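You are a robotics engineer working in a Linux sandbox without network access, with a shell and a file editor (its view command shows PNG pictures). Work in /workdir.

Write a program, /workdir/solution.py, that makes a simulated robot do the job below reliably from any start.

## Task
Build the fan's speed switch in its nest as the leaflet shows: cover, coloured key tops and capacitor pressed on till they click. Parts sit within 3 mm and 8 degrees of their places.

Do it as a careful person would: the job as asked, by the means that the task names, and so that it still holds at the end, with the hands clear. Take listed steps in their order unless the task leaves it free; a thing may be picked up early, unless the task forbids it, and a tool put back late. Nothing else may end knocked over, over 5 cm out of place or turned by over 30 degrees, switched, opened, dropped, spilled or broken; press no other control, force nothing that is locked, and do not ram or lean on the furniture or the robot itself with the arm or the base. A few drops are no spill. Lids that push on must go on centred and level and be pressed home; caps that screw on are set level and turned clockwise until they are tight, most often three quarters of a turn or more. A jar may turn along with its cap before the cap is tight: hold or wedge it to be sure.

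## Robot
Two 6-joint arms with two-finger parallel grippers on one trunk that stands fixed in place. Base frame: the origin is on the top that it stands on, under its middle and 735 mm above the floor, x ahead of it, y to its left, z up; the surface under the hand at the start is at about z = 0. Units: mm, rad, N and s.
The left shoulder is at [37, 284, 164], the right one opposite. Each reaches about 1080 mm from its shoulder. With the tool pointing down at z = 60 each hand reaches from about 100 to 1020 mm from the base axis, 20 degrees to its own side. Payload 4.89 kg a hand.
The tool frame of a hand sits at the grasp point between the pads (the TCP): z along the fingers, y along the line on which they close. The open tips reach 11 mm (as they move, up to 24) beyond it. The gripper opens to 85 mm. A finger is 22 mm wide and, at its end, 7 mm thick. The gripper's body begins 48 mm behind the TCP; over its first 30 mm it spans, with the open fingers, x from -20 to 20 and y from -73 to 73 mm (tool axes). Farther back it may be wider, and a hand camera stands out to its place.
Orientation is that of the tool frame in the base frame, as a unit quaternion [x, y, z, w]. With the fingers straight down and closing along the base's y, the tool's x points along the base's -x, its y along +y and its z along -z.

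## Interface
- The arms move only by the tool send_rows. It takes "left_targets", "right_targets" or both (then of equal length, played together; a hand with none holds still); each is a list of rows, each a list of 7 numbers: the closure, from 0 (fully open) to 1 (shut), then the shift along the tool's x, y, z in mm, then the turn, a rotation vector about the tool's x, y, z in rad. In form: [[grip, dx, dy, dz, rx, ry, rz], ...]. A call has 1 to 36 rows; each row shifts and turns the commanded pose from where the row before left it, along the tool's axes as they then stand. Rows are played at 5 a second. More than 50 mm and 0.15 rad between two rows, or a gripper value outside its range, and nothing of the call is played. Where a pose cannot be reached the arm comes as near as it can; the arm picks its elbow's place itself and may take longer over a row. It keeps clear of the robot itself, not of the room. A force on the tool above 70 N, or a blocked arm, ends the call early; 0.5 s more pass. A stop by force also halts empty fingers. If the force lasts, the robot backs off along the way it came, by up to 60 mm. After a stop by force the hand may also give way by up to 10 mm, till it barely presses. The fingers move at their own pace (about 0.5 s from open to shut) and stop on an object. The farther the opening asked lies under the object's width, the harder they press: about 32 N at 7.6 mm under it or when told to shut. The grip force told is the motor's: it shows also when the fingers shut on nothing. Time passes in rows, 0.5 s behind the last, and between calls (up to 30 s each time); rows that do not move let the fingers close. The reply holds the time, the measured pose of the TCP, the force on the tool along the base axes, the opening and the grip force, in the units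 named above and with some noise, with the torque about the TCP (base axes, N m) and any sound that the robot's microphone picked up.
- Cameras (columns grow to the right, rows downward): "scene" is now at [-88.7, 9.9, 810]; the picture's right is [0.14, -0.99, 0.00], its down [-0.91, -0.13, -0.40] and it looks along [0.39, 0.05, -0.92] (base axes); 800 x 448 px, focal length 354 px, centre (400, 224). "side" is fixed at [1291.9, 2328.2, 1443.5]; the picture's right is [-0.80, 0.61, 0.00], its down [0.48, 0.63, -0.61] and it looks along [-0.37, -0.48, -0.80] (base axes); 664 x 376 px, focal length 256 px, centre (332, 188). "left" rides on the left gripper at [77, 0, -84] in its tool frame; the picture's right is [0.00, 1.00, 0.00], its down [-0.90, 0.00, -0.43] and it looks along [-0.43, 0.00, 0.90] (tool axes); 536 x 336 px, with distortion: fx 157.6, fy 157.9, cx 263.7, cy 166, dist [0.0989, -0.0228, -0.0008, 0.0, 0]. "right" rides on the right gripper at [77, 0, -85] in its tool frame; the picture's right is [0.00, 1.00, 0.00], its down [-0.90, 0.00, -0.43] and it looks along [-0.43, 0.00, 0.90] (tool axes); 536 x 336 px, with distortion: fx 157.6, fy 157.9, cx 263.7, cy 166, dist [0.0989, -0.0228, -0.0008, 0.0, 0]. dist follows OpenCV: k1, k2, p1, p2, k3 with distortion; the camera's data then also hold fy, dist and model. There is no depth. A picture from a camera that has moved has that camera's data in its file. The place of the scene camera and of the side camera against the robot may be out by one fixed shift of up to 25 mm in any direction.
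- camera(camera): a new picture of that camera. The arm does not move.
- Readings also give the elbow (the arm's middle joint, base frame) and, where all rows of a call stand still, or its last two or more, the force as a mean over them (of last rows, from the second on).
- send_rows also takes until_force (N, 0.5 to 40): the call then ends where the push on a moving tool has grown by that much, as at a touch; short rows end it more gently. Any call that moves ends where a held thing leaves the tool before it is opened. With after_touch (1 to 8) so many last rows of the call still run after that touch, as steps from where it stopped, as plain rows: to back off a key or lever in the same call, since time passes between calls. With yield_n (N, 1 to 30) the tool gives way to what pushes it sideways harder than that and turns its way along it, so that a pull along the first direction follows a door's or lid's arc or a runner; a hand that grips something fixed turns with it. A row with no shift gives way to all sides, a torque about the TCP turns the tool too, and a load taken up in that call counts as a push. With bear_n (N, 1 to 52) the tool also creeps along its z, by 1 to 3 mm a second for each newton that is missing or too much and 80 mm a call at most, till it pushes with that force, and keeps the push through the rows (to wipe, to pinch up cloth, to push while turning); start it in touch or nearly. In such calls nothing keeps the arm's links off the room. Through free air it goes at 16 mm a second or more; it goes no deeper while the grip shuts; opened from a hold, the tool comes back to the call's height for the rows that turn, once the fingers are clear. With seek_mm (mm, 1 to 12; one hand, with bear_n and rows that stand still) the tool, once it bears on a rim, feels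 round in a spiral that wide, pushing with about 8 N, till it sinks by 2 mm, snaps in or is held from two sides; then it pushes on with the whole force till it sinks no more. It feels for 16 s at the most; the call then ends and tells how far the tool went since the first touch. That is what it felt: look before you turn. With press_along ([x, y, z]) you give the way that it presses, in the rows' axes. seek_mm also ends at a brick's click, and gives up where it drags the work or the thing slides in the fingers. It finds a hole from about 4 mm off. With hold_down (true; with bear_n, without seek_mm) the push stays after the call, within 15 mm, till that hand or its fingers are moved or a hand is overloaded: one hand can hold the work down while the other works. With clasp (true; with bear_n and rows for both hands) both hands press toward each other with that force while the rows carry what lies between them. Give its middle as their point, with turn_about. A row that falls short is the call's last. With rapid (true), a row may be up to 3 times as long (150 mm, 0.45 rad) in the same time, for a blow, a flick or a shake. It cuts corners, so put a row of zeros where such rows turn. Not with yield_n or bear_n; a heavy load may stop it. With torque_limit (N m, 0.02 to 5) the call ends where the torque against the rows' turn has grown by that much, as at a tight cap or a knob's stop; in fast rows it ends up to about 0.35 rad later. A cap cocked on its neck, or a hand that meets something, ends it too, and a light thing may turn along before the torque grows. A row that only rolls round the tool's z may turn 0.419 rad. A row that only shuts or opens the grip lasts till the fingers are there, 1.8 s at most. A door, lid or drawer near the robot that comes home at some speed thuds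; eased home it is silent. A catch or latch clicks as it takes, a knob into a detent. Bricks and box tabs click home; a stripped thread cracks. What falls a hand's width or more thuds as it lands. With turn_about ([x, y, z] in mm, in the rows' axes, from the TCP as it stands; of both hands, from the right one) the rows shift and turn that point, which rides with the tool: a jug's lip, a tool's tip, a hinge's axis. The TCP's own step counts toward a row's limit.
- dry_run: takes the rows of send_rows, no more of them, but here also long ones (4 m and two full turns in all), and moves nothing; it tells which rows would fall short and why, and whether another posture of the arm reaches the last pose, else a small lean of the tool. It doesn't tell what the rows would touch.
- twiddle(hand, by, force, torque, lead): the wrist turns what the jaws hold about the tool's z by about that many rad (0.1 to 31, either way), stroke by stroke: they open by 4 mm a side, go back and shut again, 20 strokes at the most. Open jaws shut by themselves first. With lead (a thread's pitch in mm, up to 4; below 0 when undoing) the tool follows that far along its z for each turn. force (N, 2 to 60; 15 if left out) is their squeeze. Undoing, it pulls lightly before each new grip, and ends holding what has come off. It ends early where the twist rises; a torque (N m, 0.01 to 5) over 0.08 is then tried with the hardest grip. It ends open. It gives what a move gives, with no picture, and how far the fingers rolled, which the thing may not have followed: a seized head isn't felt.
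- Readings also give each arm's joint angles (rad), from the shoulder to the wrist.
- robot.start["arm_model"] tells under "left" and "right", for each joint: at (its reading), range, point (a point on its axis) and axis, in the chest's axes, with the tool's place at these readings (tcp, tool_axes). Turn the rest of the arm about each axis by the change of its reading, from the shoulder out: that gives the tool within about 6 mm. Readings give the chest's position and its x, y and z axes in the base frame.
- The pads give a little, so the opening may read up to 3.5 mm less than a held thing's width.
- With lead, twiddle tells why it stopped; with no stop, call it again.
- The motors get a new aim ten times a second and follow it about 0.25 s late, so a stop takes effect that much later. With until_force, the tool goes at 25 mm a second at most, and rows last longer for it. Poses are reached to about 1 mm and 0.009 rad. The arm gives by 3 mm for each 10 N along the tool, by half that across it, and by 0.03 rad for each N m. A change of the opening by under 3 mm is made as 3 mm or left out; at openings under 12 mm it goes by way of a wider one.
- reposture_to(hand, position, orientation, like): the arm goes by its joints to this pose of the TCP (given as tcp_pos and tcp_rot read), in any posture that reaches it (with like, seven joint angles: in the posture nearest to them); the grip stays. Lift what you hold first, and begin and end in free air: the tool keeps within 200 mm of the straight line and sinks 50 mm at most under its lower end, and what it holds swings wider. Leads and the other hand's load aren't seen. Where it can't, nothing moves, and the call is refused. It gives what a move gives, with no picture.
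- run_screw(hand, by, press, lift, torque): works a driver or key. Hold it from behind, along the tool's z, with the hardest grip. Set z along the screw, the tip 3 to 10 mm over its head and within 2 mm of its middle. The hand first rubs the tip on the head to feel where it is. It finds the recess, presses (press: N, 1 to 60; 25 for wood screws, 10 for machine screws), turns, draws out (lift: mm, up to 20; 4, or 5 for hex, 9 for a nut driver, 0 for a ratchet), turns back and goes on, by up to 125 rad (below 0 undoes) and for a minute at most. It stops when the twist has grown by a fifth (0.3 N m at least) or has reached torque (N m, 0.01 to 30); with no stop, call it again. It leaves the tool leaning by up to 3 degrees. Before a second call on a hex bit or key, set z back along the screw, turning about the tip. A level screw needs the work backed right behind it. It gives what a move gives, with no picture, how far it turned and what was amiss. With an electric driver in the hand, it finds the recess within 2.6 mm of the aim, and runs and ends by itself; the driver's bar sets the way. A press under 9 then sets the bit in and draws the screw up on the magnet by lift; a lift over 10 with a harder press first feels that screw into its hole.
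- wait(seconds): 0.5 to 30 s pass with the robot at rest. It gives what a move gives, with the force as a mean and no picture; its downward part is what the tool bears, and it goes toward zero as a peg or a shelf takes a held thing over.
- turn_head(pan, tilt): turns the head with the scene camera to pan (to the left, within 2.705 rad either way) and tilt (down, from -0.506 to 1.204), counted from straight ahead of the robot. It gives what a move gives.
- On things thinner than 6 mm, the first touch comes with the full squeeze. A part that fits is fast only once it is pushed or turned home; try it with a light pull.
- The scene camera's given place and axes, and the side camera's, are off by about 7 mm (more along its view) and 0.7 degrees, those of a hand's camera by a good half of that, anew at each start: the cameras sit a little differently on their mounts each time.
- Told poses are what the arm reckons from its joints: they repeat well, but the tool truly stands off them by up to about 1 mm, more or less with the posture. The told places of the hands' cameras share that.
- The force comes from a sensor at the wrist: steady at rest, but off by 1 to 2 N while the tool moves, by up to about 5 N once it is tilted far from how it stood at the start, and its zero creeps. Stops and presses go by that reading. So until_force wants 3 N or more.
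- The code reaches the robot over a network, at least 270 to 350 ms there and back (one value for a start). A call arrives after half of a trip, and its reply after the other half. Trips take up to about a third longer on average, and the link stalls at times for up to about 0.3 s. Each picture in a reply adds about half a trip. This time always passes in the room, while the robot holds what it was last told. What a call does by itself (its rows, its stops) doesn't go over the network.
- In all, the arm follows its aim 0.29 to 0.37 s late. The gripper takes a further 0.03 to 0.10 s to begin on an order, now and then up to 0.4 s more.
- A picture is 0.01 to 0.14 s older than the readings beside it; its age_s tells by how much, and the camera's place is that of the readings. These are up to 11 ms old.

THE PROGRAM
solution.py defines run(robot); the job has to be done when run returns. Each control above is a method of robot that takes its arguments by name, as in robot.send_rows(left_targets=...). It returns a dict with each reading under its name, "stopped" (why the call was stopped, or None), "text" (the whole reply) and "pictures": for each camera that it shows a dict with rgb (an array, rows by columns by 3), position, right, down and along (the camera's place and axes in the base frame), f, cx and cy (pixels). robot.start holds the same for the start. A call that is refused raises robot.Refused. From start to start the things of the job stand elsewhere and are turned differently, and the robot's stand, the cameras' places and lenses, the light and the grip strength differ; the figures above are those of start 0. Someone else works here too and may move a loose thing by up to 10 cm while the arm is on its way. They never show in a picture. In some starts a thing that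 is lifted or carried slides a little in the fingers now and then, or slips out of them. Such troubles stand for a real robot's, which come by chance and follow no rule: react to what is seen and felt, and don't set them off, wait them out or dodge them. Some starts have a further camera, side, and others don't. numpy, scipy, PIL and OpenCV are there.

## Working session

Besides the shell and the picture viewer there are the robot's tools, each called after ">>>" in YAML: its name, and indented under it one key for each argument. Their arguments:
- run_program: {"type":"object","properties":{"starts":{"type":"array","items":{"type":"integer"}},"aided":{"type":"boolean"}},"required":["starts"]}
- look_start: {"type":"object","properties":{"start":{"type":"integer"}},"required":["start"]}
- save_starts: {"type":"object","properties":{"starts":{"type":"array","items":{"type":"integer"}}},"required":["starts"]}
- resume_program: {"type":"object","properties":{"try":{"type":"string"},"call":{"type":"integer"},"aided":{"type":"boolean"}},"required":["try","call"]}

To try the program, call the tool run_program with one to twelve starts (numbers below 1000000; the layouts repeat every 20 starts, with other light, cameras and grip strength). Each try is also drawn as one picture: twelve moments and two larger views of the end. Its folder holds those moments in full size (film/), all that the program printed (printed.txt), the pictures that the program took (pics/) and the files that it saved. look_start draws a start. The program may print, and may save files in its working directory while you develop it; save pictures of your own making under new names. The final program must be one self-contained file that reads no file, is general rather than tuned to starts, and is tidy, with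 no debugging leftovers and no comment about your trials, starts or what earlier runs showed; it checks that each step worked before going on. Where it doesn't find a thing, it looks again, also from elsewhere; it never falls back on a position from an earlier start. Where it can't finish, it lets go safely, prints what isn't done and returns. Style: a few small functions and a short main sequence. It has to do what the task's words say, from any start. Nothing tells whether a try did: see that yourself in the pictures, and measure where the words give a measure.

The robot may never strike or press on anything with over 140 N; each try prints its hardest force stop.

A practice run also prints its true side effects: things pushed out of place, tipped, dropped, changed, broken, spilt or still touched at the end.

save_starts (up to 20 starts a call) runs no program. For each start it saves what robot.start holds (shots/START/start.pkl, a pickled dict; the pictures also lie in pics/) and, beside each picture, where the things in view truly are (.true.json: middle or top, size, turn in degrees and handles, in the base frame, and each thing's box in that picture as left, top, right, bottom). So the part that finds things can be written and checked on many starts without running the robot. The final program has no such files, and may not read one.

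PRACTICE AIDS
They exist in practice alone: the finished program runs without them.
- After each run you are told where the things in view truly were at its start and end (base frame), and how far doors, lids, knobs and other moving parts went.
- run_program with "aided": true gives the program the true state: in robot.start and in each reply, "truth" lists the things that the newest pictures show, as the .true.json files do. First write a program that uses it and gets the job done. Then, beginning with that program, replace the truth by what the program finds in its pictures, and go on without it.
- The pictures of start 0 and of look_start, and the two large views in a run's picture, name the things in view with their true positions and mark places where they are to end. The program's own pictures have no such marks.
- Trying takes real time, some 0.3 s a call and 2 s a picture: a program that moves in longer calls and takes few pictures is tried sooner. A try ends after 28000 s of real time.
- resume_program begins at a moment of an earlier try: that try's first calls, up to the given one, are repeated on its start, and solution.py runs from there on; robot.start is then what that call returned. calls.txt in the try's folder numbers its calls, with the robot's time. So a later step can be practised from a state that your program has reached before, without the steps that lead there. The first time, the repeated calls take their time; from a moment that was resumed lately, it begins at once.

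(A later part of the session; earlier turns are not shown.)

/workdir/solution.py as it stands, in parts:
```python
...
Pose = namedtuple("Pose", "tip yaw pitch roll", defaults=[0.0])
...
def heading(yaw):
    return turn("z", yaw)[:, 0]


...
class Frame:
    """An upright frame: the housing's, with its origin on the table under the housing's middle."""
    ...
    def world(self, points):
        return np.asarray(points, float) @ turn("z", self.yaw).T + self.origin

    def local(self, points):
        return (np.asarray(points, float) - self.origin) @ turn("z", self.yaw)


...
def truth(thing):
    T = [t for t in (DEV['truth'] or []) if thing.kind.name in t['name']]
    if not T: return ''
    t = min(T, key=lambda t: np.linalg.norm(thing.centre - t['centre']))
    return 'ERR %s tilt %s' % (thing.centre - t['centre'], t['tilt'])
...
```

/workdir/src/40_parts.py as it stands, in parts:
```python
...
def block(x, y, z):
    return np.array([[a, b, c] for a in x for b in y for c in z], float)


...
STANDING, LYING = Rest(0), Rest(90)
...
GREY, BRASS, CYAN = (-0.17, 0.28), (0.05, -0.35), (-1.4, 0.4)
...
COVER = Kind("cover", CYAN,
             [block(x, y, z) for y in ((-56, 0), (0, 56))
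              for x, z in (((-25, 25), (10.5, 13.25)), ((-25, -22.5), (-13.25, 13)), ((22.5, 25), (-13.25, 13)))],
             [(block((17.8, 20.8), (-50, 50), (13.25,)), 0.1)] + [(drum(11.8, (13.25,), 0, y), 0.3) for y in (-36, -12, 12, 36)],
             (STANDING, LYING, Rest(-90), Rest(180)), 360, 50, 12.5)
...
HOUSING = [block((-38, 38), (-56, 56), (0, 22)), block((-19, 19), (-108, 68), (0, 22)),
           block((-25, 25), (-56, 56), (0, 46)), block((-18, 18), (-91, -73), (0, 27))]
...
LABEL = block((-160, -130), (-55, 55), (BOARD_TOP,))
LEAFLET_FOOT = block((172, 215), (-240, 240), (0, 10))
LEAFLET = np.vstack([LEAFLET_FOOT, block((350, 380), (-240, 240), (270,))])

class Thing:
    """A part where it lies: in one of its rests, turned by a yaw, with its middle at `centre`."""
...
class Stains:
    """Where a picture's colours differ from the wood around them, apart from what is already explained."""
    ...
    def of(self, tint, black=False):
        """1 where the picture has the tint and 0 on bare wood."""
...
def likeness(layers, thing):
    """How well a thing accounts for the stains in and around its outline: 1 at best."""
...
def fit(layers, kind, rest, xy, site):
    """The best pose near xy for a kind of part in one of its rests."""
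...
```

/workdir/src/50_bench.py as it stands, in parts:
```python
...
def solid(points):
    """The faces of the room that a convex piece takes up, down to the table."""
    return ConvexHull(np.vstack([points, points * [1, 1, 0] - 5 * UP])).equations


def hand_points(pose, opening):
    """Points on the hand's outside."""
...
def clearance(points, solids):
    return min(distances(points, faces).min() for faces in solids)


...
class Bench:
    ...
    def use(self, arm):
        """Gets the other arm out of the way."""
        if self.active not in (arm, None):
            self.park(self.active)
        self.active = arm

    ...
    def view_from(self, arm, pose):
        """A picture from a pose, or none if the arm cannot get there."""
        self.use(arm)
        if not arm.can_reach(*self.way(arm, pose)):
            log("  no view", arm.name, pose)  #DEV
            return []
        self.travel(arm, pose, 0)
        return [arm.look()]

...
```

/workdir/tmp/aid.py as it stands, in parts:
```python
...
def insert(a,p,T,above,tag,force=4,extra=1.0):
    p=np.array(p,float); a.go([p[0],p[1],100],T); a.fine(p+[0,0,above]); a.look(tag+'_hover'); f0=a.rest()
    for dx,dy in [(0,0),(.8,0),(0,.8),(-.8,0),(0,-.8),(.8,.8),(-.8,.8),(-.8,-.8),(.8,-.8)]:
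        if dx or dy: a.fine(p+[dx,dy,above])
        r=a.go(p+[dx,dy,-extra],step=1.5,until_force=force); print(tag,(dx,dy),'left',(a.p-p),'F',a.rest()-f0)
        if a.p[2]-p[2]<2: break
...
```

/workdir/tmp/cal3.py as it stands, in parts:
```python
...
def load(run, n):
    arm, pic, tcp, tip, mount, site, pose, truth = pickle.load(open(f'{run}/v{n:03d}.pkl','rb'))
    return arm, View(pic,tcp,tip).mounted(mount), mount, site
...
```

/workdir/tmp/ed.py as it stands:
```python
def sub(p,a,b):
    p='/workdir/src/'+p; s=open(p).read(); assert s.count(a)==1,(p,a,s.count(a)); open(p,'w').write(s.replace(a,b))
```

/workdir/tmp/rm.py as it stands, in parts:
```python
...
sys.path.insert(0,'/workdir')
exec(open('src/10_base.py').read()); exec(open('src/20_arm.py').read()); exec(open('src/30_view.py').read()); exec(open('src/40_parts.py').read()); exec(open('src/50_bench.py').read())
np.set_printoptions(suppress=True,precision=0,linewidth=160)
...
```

View /workdir/tmp/o.png

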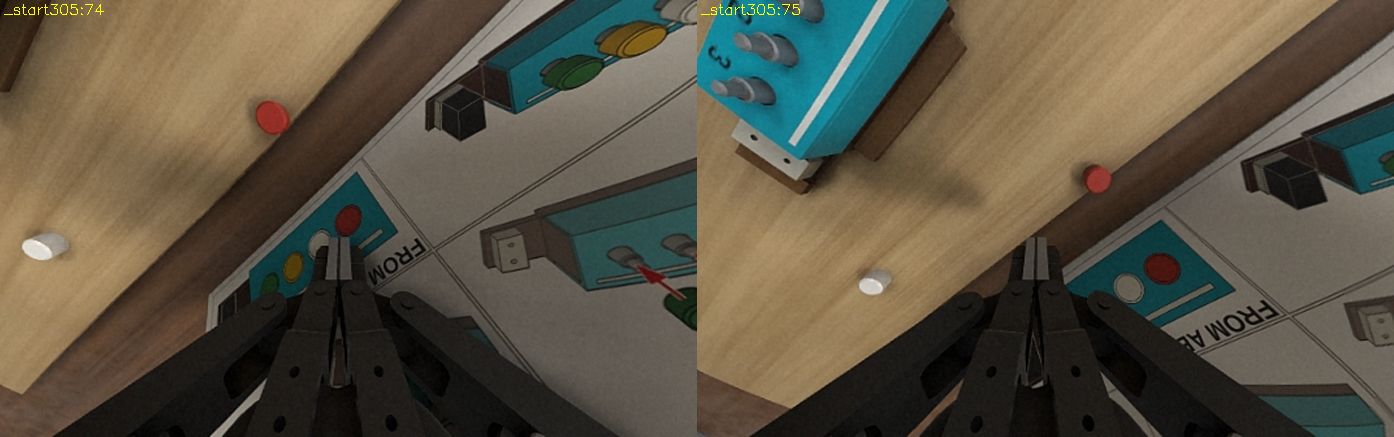

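View /workdir/runs/032_start305/film.png

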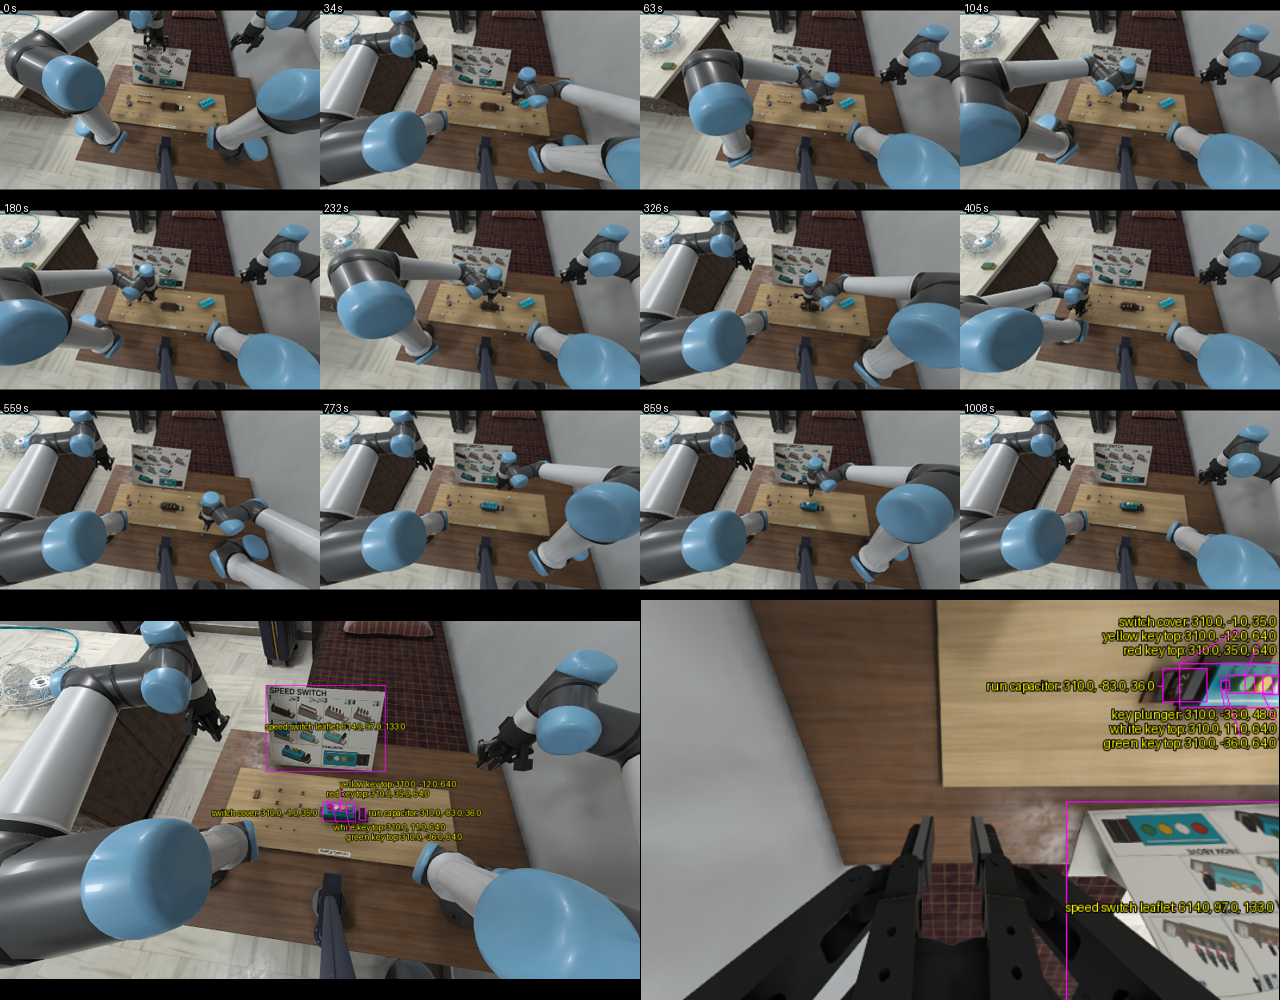

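```bash
cd /workdir; cp -r src src_032; python3 - <<'E'
import sys; sys.path.insert(0,'tmp')
from ed import sub
sub('50_bench.py','''        """A picture from a pose, or none if the arm cannot get there."""
        self.use(arm)
''','''        """A picture from a pose, drawn back from the leaflet if need be; none if the arm cannot get there."""
        self.use(arm)
        while self.site and clearance(hand_points(pose, 0), [solid(self.site.world(LEAFLET))]) < 24:
            pose = pose._replace(tip=pose.tip - 5 * heading(self.site.yaw))
''')
sub('40_parts.py','''LEAFLET_FOOT = block((172, 215), (-240, 240), (0, 10))
LEAFLET = np.vstack([LEAFLET_FOOT, block((350, 380), (-240, 240), (270,))])''','''LEAFLET_FOOT = block((172, 215), (-340, 340), (0, 10))
LEAFLET = np.vstack([LEAFLET_FOOT, block((350, 380), (-340, 340), (270,))])''')
E
./build.sh
cat > tmp/leaf.py <<'E'
import pickle,glob,sys
import numpy as np
for run in sys.argv[1:]:
    P={}
    for f in sorted(glob.glob(run+'/v*.pkl')):
        d=pickle.load(open(f,'rb'))
        for t in d[-1] or []:
            if any(k in t['name'] for k in ('leaflet','board','housing')): P.setdefault(t['name'],[]).append((f[-7:-4],t['centre'],t['yaw']))
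    for k,v in P.items():
        if np.hypot(*np.subtract(v[0][1],v[-1][1])[:2])>1.5: print(run[-12:],k,v[0],next(x for x in v if np.hypot(*np.subtract(v[0][1],x[1])[:2])>1.5),v[-1])
E
python3 - <<'E'
# how far do view poses get drawn back, and are grasps near the leaflet still available?
import pickle, numpy as np
from solution import *
T=pickle.load(open('/workdir/tmp/truth.pkl','rb'))
class A: pass
for k,th in sorted(T.items()):
    b=[t for t in th if 'housing' in t['name']][0]; site=Frame([b['centre'][0],b['centre'][1]+20,0],0)
    out=[]
    for t in th:
        c=site.local(t['centre'])
        if c[0]>135 and 'leaflet' not in t['name']: out.append('%s(%d,%d)'%(t['name'][:3],c[0],c[1]))
    print(k,*out,end=' | ')
L=solid(LEAFLET)
print()
for yaw in range(0,181,30): print(yaw,[round(float(clearance(hand_points(Pose(np.array([x,0,15.]),yaw,0),33),[L])),1) for x in (140,150,157)],end=' ')
E
```

```text
1194 solution.py
0 red(149,-2) gre(151,-220) | 1 whi(136,-14) | 2 red(141,-22) | 3 whi(141,-33) | 4 | 5 red(152,64) | 6 | 7 | 8 gre(142,-242) run(155,272) | 9 | 10 | 11 gre(154,-280) | 12 red(136,-150) run(145,250) | 13 yel(149,-246) | 14 | 15 | 16 | 17 | 18 red(138,-51) run(136,223) | 19 | 
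0 [21.0, 11.9, 6.1] 30 [11.7, 3.4, -2.4] 60 [6.4, -1.8, -7.6] 90 [7.7, -0.5, -6.3] 120 [6.4, -1.8, -7.6] 150 [0.7, -7.5, -13.3] 180 [0.4, -7.9, -13.6] 
```

>>> run_program:
  starts: [312,313,314,315,316,317,318,319,321,325,328,331]
  aided: true

```text
start 312: the program ran to its end; ended at 860 s after 518 calls; force stops 0; side effects: none; picture: runs/033_start312/film.png
truly, at the start (base frame, mm): latch bar middle [430.0, 140.0, 19.0], turned -90.0 degrees; contact strip middle [375.0, 140.0, 19.0], turned -90.0 degrees; key plunger middle [286.0, -412.0, 29.0], turned -154.0 degrees; key plunger middle [202.0, -233.0, 29.0], turned 47.0 degrees; key plunger middle [280.0, -198.0, 29.0], turned 42.0 degrees; red key top middle [496.0, -200.0, 19.0], turned 76.0 degrees; white key top middle [445.0, -151.0, 19.0], turned 52.0 degrees; yellow key top middle [483.0, -284.0, 19.0], turned 3.0 degrees; green key top middle [363.0, -295.0, 19.0], turned 21.0 degrees; switch cover middle [448.0, -387.0, 25.0], turned -131.0 degrees; run capacitor middle [505.0, 200.0, 20.0], turned -40.0 degrees; speed switch leaflet middle [634.0, -69.0, 133.0], turned -90.0 degrees; speed switch board middle [360.0, -50.0, 11.0], turned -90.0 degrees; switch housing middle [360.0, -70.0, 29.0], turned -90.0 degrees
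truly, at the end (base frame, mm): latch bar middle [375.0, -50.0, 24.0], turned -90.0 degrees; contact strip middle [346.0, -50.0, 24.0], turned -90.0 degrees; key plunger middle [360.0, -39.0, 48.0], turned 47.0 degrees; key plunger middle [360.0, -15.0, 48.0], turned 42.0 degrees; red key top middle [360.0, -15.0, 64.0], turned 76.0 degrees; white key top middle [360.0, -39.0, 64.0], turned 52.0 degrees; yellow key top middle [361.0, -63.0, 64.0], turned 2.0 degrees; green key top middle [360.0, -87.0, 64.0], turned 23.0 degrees; switch cover middle [360.0, -50.0, 35.0], turned -90.0 degrees; run capacitor middle [360.0, -132.0, 36.0], turned -90.0 degrees; switch housing middle [360.0, -70.0, 29.0], turned -90.0 degrees; speed switch board middle [360.0, -50.0, 11.0], turned -90.0 degrees; speed switch leaflet middle [634.0, -69.0, 133.0], turned -90.0 degrees
real 2397 s

start 313: the program ran to its end; ended at 1070 s after 650 calls; force stops 0; side effects: none; picture: runs/033_start313/film.png
truly, at the start (base frame, mm): latch bar middle [430.0, 240.0, 19.0], turned -90.0 degrees; contact strip middle [375.0, 240.0, 19.0], turned -90.0 degrees; key plunger middle [232.0, -116.0, 29.0], turned 30.0 degrees; key plunger middle [299.0, -300.0, 29.0], turned -38.0 degrees; key plunger middle [252.0, -192.0, 29.0], turned -45.0 degrees; key plunger middle [222.0, -313.0, 29.0], turned 9.0 degrees; red key top middle [464.0, 39.0, 19.0], turned 173.0 degrees; white key top middle [458.0, 116.0, 19.0], turned 103.0 degrees; yellow key top middle [509.0, -196.0, 19.0], turned 67.0 degrees; green key top middle [474.0, -265.0, 19.0], turned 57.0 degrees; switch cover middle [410.0, -260.0, 25.0], turned -93.0 degrees; run capacitor middle [448.0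, 361.0, 20.0], turned 180.0 degrees; speed switch leaflet middle [632.0, 50.0, 133.0], turned -90.0 degrees; speed switch board middle [360.0, 50.0, 11.0], turned -90.0 degrees; switch housing middle [360.0, 30.0, 29.0], turned -90.0 degrees
truly, at the end (base frame, mm): key plunger middle [361.0, 85.0, 48.0], turned 31.0 degrees; key plunger middle [361.0, 61.0, 48.0], turned -46.0 degrees; key plunger middle [360.0, 13.0, 48.0], turned 40.0 degrees; red key top middle [361.0, 85.0, 64.0], turned 171.0 degrees; white key top middle [361.0, 61.0, 64.0], turned 103.0 degrees; yellow key top middle [361.0, 37.0, 64.0], turned 128.0 degrees; green key top middle [360.0, 13.0, 64.0], turned 57.0 degrees; switch cover middle [361.0, 50.0, 35.0], turned -90.0 degrees; run capacitor middle [361.0, -33.0, 36.0], turned -90.0 degrees; speed switch board middle [360.0, 50.0, 11.0], turned -90.0 degrees
real 2884 s

start 314: the program ran to its end; ended at 883 s after 546 calls; force stops 0; side effects: none; picture: runs/033_start314/film.png
truly, at the start (base frame, mm): latch bar middle [430.0, 240.0, 19.0], turned -90.0 degrees; contact strip middle [375.0, 240.0, 19.0], turned -90.0 degrees; key plunger middle [302.0, -45.0, 29.0], turned 38.0 degrees; key plunger middle [240.0, -206.0, 29.0], turned -72.0 degrees; key spring middle [294.0, 276.0, 24.0], turned 87.0 degrees; key plunger middle [235.0, -73.0, 29.0], turned 75.0 degrees; key plunger middle [249.0, -324.0, 29.0], turned -92.0 degrees; red key top middle [452.0, -49.0, 19.0], turned 59.0 degrees; white key top middle [451.0, -119.0, 19.0], turned -64.0 degrees; yellow key top middle [410.0, -319.0, 19.0], turned 52.0 degrees; green key top middle [373.0, -276.0, 19.0], turned -172.0 degrees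; switch cover middle [466.0, -255.0, 25.0], turned -10.0 degrees; run capacitor middle [338.0, 301.0, 20.0], turned -163.0 degrees; speed switch leaflet middle [636.0, 66.0, 133.0], turned -91.0 degrees; speed switch board middle [360.0, 50.0, 11.0], turned -90.0 degrees
truly, at the end (base frame, mm): key plunger middle [360.0, 85.0, 48.0], turned 36.0 degrees; key plunger middle [360.0, 62.0, 48.0], turned 75.0 degrees; key plunger middle [360.0, 14.0, 48.0], turned -54.0 degrees; red key top middle [360.0, 85.0, 64.0], turned 59.0 degrees; white key top middle [360.0, 62.0, 64.0], turned -63.0 degrees; yellow key top middle [360.0, 38.0, 64.0], turned 52.0 degrees; green key top middle [360.0, 14.0, 64.0], turned -172.0 degrees; switch cover middle [360.0, 49.0, 35.0], turned -90.0 degrees; run capacitor middle [360.0, -33.0, 37.0], turned -90.0 degrees; speed switch board middle [360.0, 50.0, 11.0], turned -90.0 degrees; speed switch leaflet middle [636.0, 66.0, 133.0], turned -91.0 degrees
real 2432 s

start 315: the program ran to its end; ended at 1089 s after 673 calls; force stops 0; side effects: none; picture: runs/033_start315/film.png
truly, at the start (base frame, mm): latch bar middle [430.0, 140.0, 19.0], turned -90.0 degrees; contact strip middle [375.0, 140.0, 19.0], turned -90.0 degrees; key plunger middle [288.0, -168.0, 29.0], turned -76.0 degrees; key plunger middle [208.0, -200.0, 29.0], turned -93.0 degrees; red key top middle [473.0, -179.0, 19.0], turned -77.0 degrees; white key top middle [428.0, -260.0, 19.0], turned 140.0 degrees; yellow key top middle [425.0, -302.0, 19.0], turned -165.0 degrees; green key top middle [383.0, -316.0, 19.0], turned -126.0 degrees; switch cover middle [369.0, -442.0, 25.0], turned -151.0 degrees; run capacitor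 middle [381.0, 377.0, 17.0], turned 90.0 degrees; speed switch leaflet middle [632.0, -50.0, 133.0], turned -90.0 degrees
truly, at the end (base frame, mm): key plunger middle [360.0, -15.0, 48.0], turned -77.0 degrees; key plunger middle [360.0, -38.0, 48.0], turned -93.0 degrees; key plunger middle [361.0, -86.0, 48.0], turned 12.0 degrees; red key top middle [360.0, -15.0, 64.0], turned -77.0 degrees; white key top middle [360.0, -38.0, 64.0], turned 140.0 degrees; yellow key top middle [360.0, -62.0, 64.0], turned -135.0 degrees; green key top middle [361.0, -86.0, 64.0], turned -126.0 degrees; switch cover middle [360.0, -50.0, 35.0], turned -90.0 degrees; run capacitor middle [361.0, -132.0, 37.0], turned -90.0 degrees; switch housing middle [360.0, -70.0, 29.0], turned -90.0 degrees; speed switch board middle [360.0, -50.0, 11.0], turned -90.0 degrees
real 2804 s

start 316: the program ran to its end; ended at 889 s after 551 calls; force stops 0; side effects: none; picture: runs/033_start316/film.png
truly, at the start (base frame, mm): latch bar middle [430.0, 240.0, 19.0], turned -90.0 degrees; contact strip middle [375.0, 240.0, 19.0], turned -90.0 degrees; red key top middle [375.0, -120.0, 19.0], turned 35.0 degrees; white key top middle [460.0, 86.0, 19.0], turned 102.0 degrees; yellow key top middle [356.0, -253.0, 19.0], turned 73.0 degrees; green key top middle [354.0, -305.0, 19.0], turned -150.0 degrees; switch cover middle [455.0, -251.0, 25.0], turned -162.0 degrees; run capacitor middle [321.0, 235.0, 20.0], turned 35.0 degrees; speed switch leaflet middle [636.0, 41.0, 133.0], turned -90.0 degrees; switch housing middle [360.0, 30.0, 29.0], turned -90.0 degrees; speed switch board middle [360.0, 50.0, 11.0], turned -90.0 degrees
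truly, at the end (base frame, mm): key plunger middle [360.0, 62.0, 48.0], turned -37.0 degrees; key plunger middle [360.0, 85.0, 48.0], turned 168.0 degrees; key plunger middle [360.0, 14.0, 48.0], turned 11.0 degrees; red key top middle [360.0, 85.0, 64.0], turned 36.0 degrees; white key top middle [360.0, 62.0, 64.0], turned 103.0 degrees; yellow key top middle [360.0, 38.0, 64.0], turned 73.0 degrees; green key top middle [360.0, 14.0, 64.0], turned -150.0 degrees; switch cover middle [360.0, 50.0, 35.0], turned -90.0 degrees; run capacitor middle [361.0, -32.0, 37.0], turned -90.0 degrees; speed switch board middle [360.0, 50.0, 11.0], turned -90.0 degrees
real 2407 s

start 317: the program ran to its end; ended at 942 s after 562 calls; force stops 0; side effects: none; picture: runs/033_start317/film.png
truly, at the start (base frame, mm): latch bar middle [430.0, 240.0, 19.0], turned -90.0 degrees; contact strip middle [375.0, 240.0, 19.0], turned -90.0 degrees; red key top middle [489.0, -68.0, 19.0], turned 53.0 degrees; white key top middle [467.0, 9.0, 19.0], turned 95.0 degrees; yellow key top middle [438.0, -285.0, 19.0], turned 76.0 degrees; green key top middle [331.0, -340.0, 19.0], turned 177.0 degrees; switch cover middle [461.0, -192.0, 25.0], turned -176.0 degrees; run capacitor middle [317.0, 343.0, 20.0], turned 70.0 degrees; speed switch leaflet middle [632.0, 50.0, 133.0], turned -90.0 degrees; switch housing middle [360.0, 30.0, 29.0], turned -90.0 degrees; speed switch board middle [360.0, 50.0, 11.0], turned -90.0 degrees
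truly, at the end (base frame, mm): latch bar middle [374.0, 50.0, 24.0], turned -90.0 degrees; contact strip middle [345.0, 50.0, 24.0], turned -90.0 degrees; key plunger middle [360.0, 85.0, 48.0], turned 29.0 degrees; key plunger middle [360.0, 61.0, 48.0], turned -24.0 degrees; key plunger middle [360.0, 14.0, 48.0], turned 111.0 degrees; red key top middle [360.0, 85.0, 64.0], turned 54.0 degrees; white key top middle [360.0, 61.0, 64.0], turned 97.0 degrees; yellow key top middle [360.0, 38.0, 64.0], turned 76.0 degrees; green key top middle [360.0, 14.0, 64.0], turned 177.0 degrees; switch cover middle [360.0, 50.0, 35.0], turned -90.0 degrees; run capacitor middle [361.0, -32.0, 37.0], turned -90.0 degrees; speed switch board middle [360.0, 50.0, 11.0], turned -90.0 degrees
real 2565 s

start 318: the program ran to its end; ended at 918 s after 543 calls; force stops 0; side effects: none; picture: runs/033_start318/film.png
truly, at the start (base frame, mm): latch bar middle [430.0, 240.0, 19.0], turned -90.0 degrees; contact strip middle [375.0, 240.0, 19.0], turned -90.0 degrees; key plunger middle [283.0, -52.0, 29.0], turned 113.0 degrees; key plunger middle [226.0, -125.0, 29.0], turned 15.0 degrees; key plunger middle [288.0, -245.0, 29.0], turned 65.0 degrees; key spring middle [291.0, 363.0, 24.0], turned 28.0 degrees; key plunger middle [180.0, -228.0, 17.0], turned 158.0 degrees; red key top middle [498.0, -1.0, 19.0], turned -23.0 degrees; white key top middle [477.0, -60.0, 19.0], turned 63.0 degrees; yellow key top middle [447.0, -213.0, 19.0], turned -145.0 degrees; green key top middle [371.0, -197.0, 19.0], turned 98.0 degrees; switch cover middle [363.0, -330.0, 25.0], turned -17.0 degrees; run capacitor middle [496.0, 273.0, 20.0], turned 71.0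 degrees; speed switch leaflet middle [638.0, 72.0, 133.0], turned -90.0 degrees; switch housing middle [360.0, 30.0, 29.0], turned -90.0 degrees; speed switch board middle [360.0, 50.0, 11.0], turned -90.0 degrees
truly, at the end (base frame, mm): key plunger middle [360.0, 85.0, 48.0], turned 113.0 degrees; key plunger middle [361.0, 61.0, 48.0], turned 15.0 degrees; key plunger middle [361.0, 13.0, 48.0], turned -135.0 degrees; red key top middle [360.0, 85.0, 64.0], turned -23.0 degrees; white key top middle [361.0, 61.0, 64.0], turned 63.0 degrees; yellow key top middle [360.0, 37.0, 64.0], turned -144.0 degrees; green key top middle [361.0, 13.0, 64.0], turned 97.0 degrees; switch cover middle [360.0, 49.0, 35.0], turned -90.0 degrees; run capacitor middle [361.0, -33.0, 36.0], turned -90.0 degrees; speed switch board middle [360.0, 50.0, 11.0], turned -90.0 degrees; speed switch leaflet middle [638.0, 72.0, 133.0], turned -90.0 degrees
real 2490 s

start 319: the program ran to its end; ended at 1004 s after 611 calls; force stops 0; side effects: none; picture: runs/033_start319/film.png
truly, at the start (base frame, mm): latch bar middle [380.0, 190.0, 19.0], turned -90.0 degrees; contact strip middle [325.0, 190.0, 19.0], turned -90.0 degrees; key plunger middle [231.0, -319.0, 29.0], turned 85.0 degrees; key plunger middle [222.0, -99.0, 29.0], turned 66.0 degrees; key plunger middle [180.0, -244.0, 29.0], turned 3.0 degrees; key plunger middle [199.0, -278.0, 29.0], turned 2.0 degrees; red key top middle [389.0, -183.0, 19.0], turned 107.0 degrees; white key top middle [416.0, -94.0, 19.0], turned 70.0 degrees; yellow key top middle [338.0, -230.0, 19.0], turned -91.0 degrees; green key top middle [303.0, -393.0, 19.0], turned 10.0 degrees; switch cover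 middle [441.0, -229.0, 25.0], turned -94.0 degrees; run capacitor middle [271.0, 355.0, 20.0], turned 13.0 degrees; speed switch leaflet middle [587.0, -16.0, 133.0], turned -91.0 degrees; switch housing middle [310.0, -20.0, 29.0], turned -90.0 degrees; speed switch board middle [310.0, 0.0, 11.0], turned -90.0 degrees
truly, at the end (base frame, mm): latch bar middle [325.0, -1.0, 24.0], turned -90.0 degrees; contact strip middle [296.0, 0.0, 24.0], turned -90.0 degrees; key plunger middle [310.0, -37.0, 48.0], turned 125.0 degrees; key plunger middle [310.0, 35.0, 48.0], turned 65.0 degrees; key plunger middle [310.0, 12.0, 48.0], turned -2.0 degrees; red key top middle [310.0, 35.0, 64.0], turned 106.0 degrees; white key top middle [310.0, 12.0, 64.0], turned 70.0 degrees; yellow key top middle [310.0, -13.0, 64.0], turned -91.0 degrees; green key top middle [310.0, -37.0, 64.0], turned 13.0 degrees; switch cover middle [310.0, 0.0, 35.0], turned -90.0 degrees; run capacitor middle [310.0, -82.0, 36.0], turned -90.0 degrees
real 2624 s

start 321: the program ran to its end; ended at 873 s after 522 calls; force stops 0; side effects: none; picture: runs/033_start321/film.png
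truly, at the start (base frame, mm): latch bar middle [430.0, 240.0, 19.0], turned -90.0 degrees; contact strip middle [375.0, 240.0, 19.0], turned -90.0 degrees; key plunger middle [185.0, -163.0, 17.0], turned 104.0 degrees; key plunger middle [295.0, -219.0, 29.0], turned -168.0 degrees; key plunger middle [241.0, -199.0, 29.0], turned -132.0 degrees; key plunger middle [277.0, -325.0, 29.0], turned -105.0 degrees; red key top middle [337.0, 226.0, 19.0], turned 101.0 degrees; white key top middle [496.0, 36.0, 19.0], turned 3.0 degrees; yellow key top middle [416.0, -313.0, 19.0], turned 13.0 degrees; green key top middle [357.0, -265.0, 19.0], turned 37.0 degrees; switch cover middle [462.0, -214.0, 25.0], turned -47.0 degrees; run capacitor middle [410.0, 433.0, 20.0], turned 95.0 degrees; speed switch leaflet middle [632.0, 50.0, 133.0], turned -90.0 degrees; switch housing middle [360.0, 30.0, 29.0], turned -90.0 degrees; speed switch board middle [360.0, 50.0, 11.0], turned -90.0 degrees
truly, at the end (base frame, mm): key plunger middle [360.0, 85.0, 48.0], turned 104.0 degrees; key plunger middle [360.0, 61.0, 48.0], turned -168.0 degrees; key plunger middle [360.0, 13.0, 48.0], turned -105.0 degrees; red key top middle [360.0, 85.0, 64.0], turned 102.0 degrees; white key top middle [360.0, 61.0, 64.0], turned 3.0 degrees; yellow key top middle [360.0, 37.0, 64.0], turned 14.0 degrees; green key top middle [360.0, 13.0, 64.0], turned 37.0 degrees; switch cover middle [360.0, 49.0, 35.0], turned -90.0 degrees; run capacitor middle [360.0, -33.0, 37.0], turned -90.0 degrees; speed switch board middle [360.0, 50.0, 11.0], turned -90.0 degrees
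real 2426 s

start 325: the program ran to its end; ended at 943 s after 571 calls; force stops 0; side effects: none; picture: runs/033_start325/film.png
truly, at the start (base frame, mm): latch bar middle [380.0, 190.0, 19.0], turned -90.0 degrees; contact strip middle [325.0, 190.0, 19.0], turned -90.0 degrees; key plunger middle [191.0, -232.0, 29.0], turned -132.0 degrees; key spring middle [225.0, 200.0, 24.0], turned -90.0 degrees; key plunger middle [178.0, -142.0, 29.0], turned -70.0 degrees; key plunger middle [225.0, -338.0, 29.0], turned -74.0 degrees; red key top middle [462.0, 64.0, 19.0], turned 76.0 degrees; white key top middle [409.0, -146.0, 19.0], turned -107.0 degrees; yellow key top middle [296.0, -396.0, 19.0], turned -139.0 degrees; green key top middle [283.0, -324.0, 19.0], turned -104.0 degrees; switch cover middle [372.0, -274.0, 25.0], turned -56.0 degrees; run capacitor middle [298.0, 295.0, 20.0], turned -49.0 degrees; speed switch leaflet middle [584.0, 107.0, 133.0], turned -91.0 degrees; switch housing middle [310.0, -20.0, 29.0], turned -90.0 degrees; speed switch board middle [310.0, 0.0, 11.0], turned -90.0 degrees
truly, at the end (base frame, mm): key plunger middle [311.0, 11.0, 48.0], turned -132.0 degrees; key plunger middle [311.0, 35.0, 48.0], turned -70.0 degrees; key plunger middle [311.0, -36.0, 48.0], turned -34.0 degrees; red key top middle [311.0, 35.0, 64.0], turned 165.0 degrees; white key top middle [311.0, 11.0, 64.0], turned -107.0 degrees; yellow key top middle [311.0, -13.0, 64.0], turned -139.0 degrees; green key top middle [311.0, -36.0, 64.0], turned -104.0 degrees; switch cover middle [311.0, -1.0, 35.0], turned -90.0 degrees; run capacitor middle [311.0, -83.0, 37.0], turned -90.0 degrees; speed switch leaflet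 middle [584.0, 107.0, 133.0], turned -91.0 degrees
real 2478 s

start 328: the program ran to its end; ended at 965 s after 575 calls; force stops 0; side effects: none; picture: runs/033_start328/film.png
truly, at the start (base frame, mm): latch bar middle [430.0, 190.0, 19.0], turned -90.0 degrees; contact strip middle [375.0, 190.0, 19.0], turned -90.0 degrees; key spring middle [191.0, 281.0, 12.0], turned -102.0 degrees; key plunger middle [308.0, -184.0, 29.0], turned -90.0 degrees; key plunger middle [207.0, -140.0, 29.0], turned 179.0 degrees; key plunger middle [240.0, -155.0, 29.0], turned 151.0 degrees; key plunger middle [270.0, -377.0, 29.0], turned 71.0 degrees; red key top middle [411.0, -165.0, 19.0], turned -23.0 degrees; white key top middle [487.0, -11.0, 19.0], turned 137.0 degrees; yellow key top middle [361.0, -244.0, 19.0], turned -135.0 degrees; green key top middle [502.0, -242.0, 19.0], turned 140.0 degrees; switch cover middle [487.0, -301.0, 25.0], turned 7.0 degrees; run capacitor middle [515.0, 272.0, 20.0], turned 12.0 degrees; speed switch leaflet middle [632.0, 0.0, 133.0], turned -90.0 degrees
truly, at the end (base frame, mm): latch bar middle [374.0, 0.0, 24.0], turned -90.0 degrees; contact strip middle [345.0, -1.0, 24.0], turned -90.0 degrees; key plunger middle [360.0, 35.0, 48.0], turned -90.0 degrees; key plunger middle [360.0, 11.0, 48.0], turned 122.0 degrees; key plunger middle [360.0, -37.0, 48.0], turned 120.0 degrees; red key top middle [360.0, 35.0, 64.0], turned -23.0 degrees; white key top middle [360.0, 11.0, 64.0], turned 138.0 degrees; yellow key top middle [360.0, -12.0, 64.0], turned -135.0 degrees; green key top middle [360.0, -37.0, 64.0], turned -175.0 degrees; switch cover middle [360.0, -1.0, 35.0], turned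 -90.0 degrees; run capacitor middle [360.0, -83.0, 36.0], turned -90.0 degrees
real 2422 s

start 331: the program ran to its end; ended at 897 s after 528 calls; force stops 0; side effects: none; picture: runs/033_start331/film.png
truly, at the start (base frame, mm): latch bar middle [430.0, 190.0, 19.0], turned -90.0 degrees; contact strip middle [375.0, 190.0, 19.0], turned -90.0 degrees; key plunger middle [304.0, -369.0, 29.0], turned -64.0 degrees; red key top middle [464.0, -55.0, 19.0], turned -107.0 degrees; white key top middle [435.0, -175.0, 19.0], turned 128.0 degrees; yellow key top middle [483.0, -229.0, 19.0], turned -84.0 degrees; green key top middle [514.0, -280.0, 19.0], turned 120.0 degrees; switch cover middle [393.0, -365.0, 25.0], turned 155.0 degrees; run capacitor middle [326.0, 336.0, 20.0], turned -150.0 degrees; speed switch leaflet middle [632.0, 0.0, 133.0], turned -90.0 degrees; switch housing middle [360.0, -20.0, 29.0], turned -90.0 degrees; speed switch board middle [360.0, 0.0, 11.0], turned -90.0 degrees
truly, at the end (base frame, mm): key plunger middle [360.0, 36.0, 48.0], turned 30.0 degrees; key plunger middle [360.0, -37.0, 48.0], turned -34.0 degrees; key plunger middle [360.0, 11.0, 48.0], turned -169.0 degrees; red key top middle [360.0, 36.0, 64.0], turned -106.0 degrees; white key top middle [360.0, 11.0, 64.0], turned 129.0 degrees; yellow key top middle [360.0, -12.0, 64.0], turned -84.0 degrees; green key top middle [360.0, -37.0, 64.0], turned -150.0 degrees; switch cover middle [360.0, 0.0, 35.0], turned -90.0 degrees; run capacitor middle [360.0, -83.0, 36.0], turned -90.0 degrees
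real 2361 s
```

```bash
cd /workdir; E=4 python3 tmp/sum.py runs/033_* | cut -c1-170; python3 tmp/leaf.py runs/033_*; cat runs/033_*/printed.txt | grep -v real
```

```text
312 854s con+ lat+ spr+ spr+ spr+ spr+ plu+ plu+ plu+ plus plu+ cov1+ red+ whi+ yel+ gre+ caps cap1+
313 1065s con+ lat+ spr+ spr1+ sprs spr+ sprs spr+ plu+ plu+ plu+ plus plu+ cov+ red+ whi+ yel38s yel+ gre+ caps cap1+
       yel [465 780s]   in hand v80 off [ 1.5 -0.  -3.4] yaw -12.0 tilt 3 gap 18.3
314 878s con+ lat+ spr+ sprs spr+ sprs spr+ sprs spr+ plu+ plu+ plu+ plus plu+ cov+ red+ whi+ yel+ gre+ cap1+
315 1083s con+ lat+ spr1+ spr2+ sprs spr3+ sprs spr1+ plu+ plu+ pluLs pluLs pluLs plu+ plus plu9+ cov1+ red+ whi+ yel+ gre1+ caps cap1+
316 883s con+ lat+ spr2+ sprs spr+ sprs spr+ sprs spr+ plu+ plu1+ plu+ plu+ cov5+ red+ whi+ yel+ gre+ cap1+
317 936s con+ lat1+ spr2+ sprs spr2+ sprs spr+ sprs spr+ plu+ plu+ plus plu+ plu+ cov+ red+ whi+ yel+ gre+ cap1+
318 912s con+ lat+ spr3+ spr+ sprs spr+ sprs spr+ plu+ plu+ plu+ plus plu+ cov+ red+ whi+ yel+ gre+ cap2+
319 998s con+ lat+ spr1+ spr+ sprs spr+ sprs spr+ plu+ plus plu2+ plus plu+ plus plu+ cov11+ red+ whi+ yel+ gre+ caps cap1+
321 867s con+ lat+ spr+ spr+ sprs spr+ sprs spr+ plu+ plu+ plu3+ plu+ cov+ red+ whi+ yel+ gre+ cap1+
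325 938s con+ lat1+ spr1+ spr1+ sprs spr+ sprs spr+ plu1+ plu+ plus plu+ plus plu+ cov+ red+ whi+ yel+ gre+ caps cap1+
       spr [267 441s]   in hand v54 off [-2.1 -0.3  0.4] yaw 69.0 tilt 1 gap 9.7
328 960s con+ lat+ spr+ spr2+ sprs spr+ sprs spr+ plu+ plu+ plu+ plus plu3+ covLs cov+ red+ whi+ yel+ gre+ caps cap1+
       [385 632s] cover Rest(tilt=180, axis='y', perch=0) [ 482.  -301.8   24.8] 96.3 l 0.91 ERR [-5.  -0.8 -0.2] tilt 0
331 891s con1+ lat+ spr+ spr+ sprs spr+ sprs spr+ plu+ plu+ plus plu+ plu+ cov+ red+ whi+ yel+ gre+ cap1+
```

```bash
cd /workdir; awk '/\] yellow key/{f=1} /\] green key/{f=0} f' runs/033_start313/log.txt | grep -v "seed\|  view" | sed 's/^\[[0-9]* [0-9]*s\] *//; s/ yaw [0-9.-]*\/.*//' | cut -c1-100 | awk 'NR<=18 || NR>44'; grep -B6 -A8 "tilt=180" runs/033_start328/log.txt | cut -c1-190
```

```text
yellow key top Rest(tilt=0, axis='y', perch=0) [ 508.4 -195.7   17.8] 0.0 l 0.99 ERR [-0.6  0.3 -1.2
gripped right [ 508.4 -195.7   14.3] yaw -15 pitch 0 gap 19.1 open 33 F [0.2 0.4 2.3]
in hand v80 off [ 1.5 -0.  -3.4] yaw -12.0 tilt 3 gap 18.3
down [0. 0.] left [ 0.5 -0.1  5. ] F [0.4 0.9 2.3]
probe [358.5  37.8  64.7] F [0.3 0.4 2.9] T [-5. -8. -1.]
probe [358.8  38.9  64.8] F [-0.3  0.9  2.8] T [-18.  -8.  -1.]
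probe [359.5  37.2  64.5] F [-0.5  0.7  2.9] T [ -6. -12.   1.]
probe [358.5  38.4  64.7] F [ 0.  -0.9  2.8] T [ 5. -9.  0.]
probe [360.4  38.5  64.6] F [-0.4 -0.4  2.9] T [ 3. -8.  1.]
probe [358.6  38.4  64.5] F [-0.6  0.1  2.5] T [ -5. -14.  -3.]
probe [358.6  36.7  64.6] F [0.7 0.6 3.3] T [-2.  2. -1.]
probe [359.7  36.8  64.7] F [-0.6  0.3  1.8] T [-5. -9.  0.]
probe [360.1  38.7  64.7] F [-0.7  0.6  1.4] T [-16. -11.  -1.]
down [0.9 0.9] left [1.4 0.9 4.7] F [-0.6  0.1  1. ]
probe [360.9  38.9  64.5] F [-0.4  0.   3.4] T [-6. -1. -1.]
probe [360.3  39.4  64.7] F [0.  0.  2.5] T [-25.   2.  -1.]
probe [359.9  37.9  64.6] F [0.1 0.4 2.8] T [-6. -3. -2.]
probe [358.8  38.9  64.7] F [-0.1  0.1  3.7] T [-3. -9. -1.]
yellow key top Rest(tilt=0, axis='y', perch=0) [455.8  49.7  17.8] 0.0 l 0.99 ERR [-1.2  0.7 -1.2] t
gripped right [455.8  49.7  14.3] yaw -90 pitch 0 gap 18.8 open 33 F [0.9 1.  0.9]
in hand v83 off [ 1.2 -0.1  0.7] yaw 128.0 tilt 0 gap 18.8
down [0. 0.] left [ 0.7  0.4 -0.3] F [ 0.6 -0.3  2.3]
press [359.4  37.9  59.4] [ 2.2 -0.1  4.2] False
press [359.2  39.   58.1] [1.7 1.  5.5] True
seated [ 0.5 -0.1 -1.3] click True
[376 620s]     down [-0.9  0. ] left [-1.2  0.2 -0.1] F [-0.1 -0.2  0.8]
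[376 620s]   seated [-1.2  0.2 -0.1] click False
[382 629s]     view 69
[385 632s]     view 70
[385 632s]     seed [ 463.1 -312.7] n 2 [('cover', 180, 0.91), ('cover', 90, 0.87), ('cover', -90, 0.85)] [ 482.  -301.8   24.8] 96 d 0.84 L -0.06
[385 632s]     seed [ 503.1 -241.8] n 2 [('green ', 0, 0.96), ('green ', 90, 0.94)] [ 502.5 -241.4   18. ] 0 d 0.81 L -0.17
[385 632s] cover Rest(tilt=180, axis='y', perch=0) [ 482.  -301.8   24.8] 96.3 l 0.91 ERR [-5.  -0.8 -0.2] tilt 0
[386 632s]     no reach right [ 482.  -301.8   22.8] 186 0 ['right hand would fall short: row 7, 8, 9, 10, 11 (row 7: joint 6 at its end (1 is at the shoulder); short by 4.0 mm and 0.227 rad
[391 646s]   gripped right [ 482.  -301.8   22.8] yaw 6 pitch 0 gap 50.0 open 64 F [0.4 0.7 0.4]
[394 657s]   set aside False [ 275.  -200.    22.6] yaw 46 pitch 0 at [ 0.3 -0.1 -0. ] gap 50.0
[400 663s]     view 71
[403 666s]     view 72
[403 666s]     seed [ 274.3 -212.8] n 2 [('cover', 0, 0.96), ('cover', 180, 0.9), ('cover', 90, 0.88)] [ 278.8 -196.9   24.8] 136 d 0.88 L 0.03
[403 666s]     seed [ 361.4 -244.3] n 2 [('yellow', 0, 0.97), ('yellow', 90, 0.93)] [ 360.8 -243.6   18. ] 0 d 0.86 L -0.02
[403 666s]     seed [ 190.5 -178.5] n 2 [('white ', 90, -0.26), ('white ', 0, -0.35), ('capaci', 180, -0.46)] [ 188.7 -169.7    9. ] 90 d 0.08 L -0.03
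```

```bash
cd /workdir; cat > tmp/cv.py <<'E'
import sys; sys.path.insert(0,'/workdir/tmp')
from cal3 import *
run='runs/033_start328'
L=[load(run,n) for n in (69,70)]; views=[l[1] for l in L]; site=Frame(*L[0][3])
known=[site.world(p) for p in HOUSING+[LABEL,LEAFLET_FOOT]]
st=[Stains(v,known) for v in views]; layers=[(s,s.of(CYAN)) for s in st]
for xy in ([463.1,-312.7],[487,-301]):
  for rest in COVER.rests:
    t=fit(layers,COVER,rest,np.array(xy,float),site); print(xy,rest.tilt,t.centre,round(t.yaw),round(t.likeness,3))
for yaw in (97,277): print(yaw, likeness(layers,Thing(COVER,STANDING,yaw,[487,-301],11.6)))
im=[np.hstack([v.picture['rgb'][...,::-1], np.dstack([np.clip(l[1]*200,0,255).astype(np.uint8)]*3)]) for v,l in zip(views,layers)]
cv2.imwrite('tmp/o.png',np.vstack(im))
E
python3 tmp/cv.py
```

```text
[463.1, -312.7] 0 [ 463.6 -304.1   24.8] 97 0.84
[463.1, -312.7] 90 [ 488.8 -302.7   36.5] 275 0.868
[463.1, -312.7] -90 [ 484.6 -302.7   36.5] 96 0.847
[463.1, -312.7] 180 [ 482.  -301.8   24.8] 96 0.91
[487, -301] 0 [ 487.1 -301.3   24.8] 96 0.966
[487, -301] 90 [ 489.5 -302.1   36.5] 95 0.874
[487, -301] -90 [ 488.2 -302.4   36.5] 95 0.864
[487, -301] 180 [ 483.3 -301.4   24.8] 276 0.915
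97 0.96539044
277 0.9232609
```

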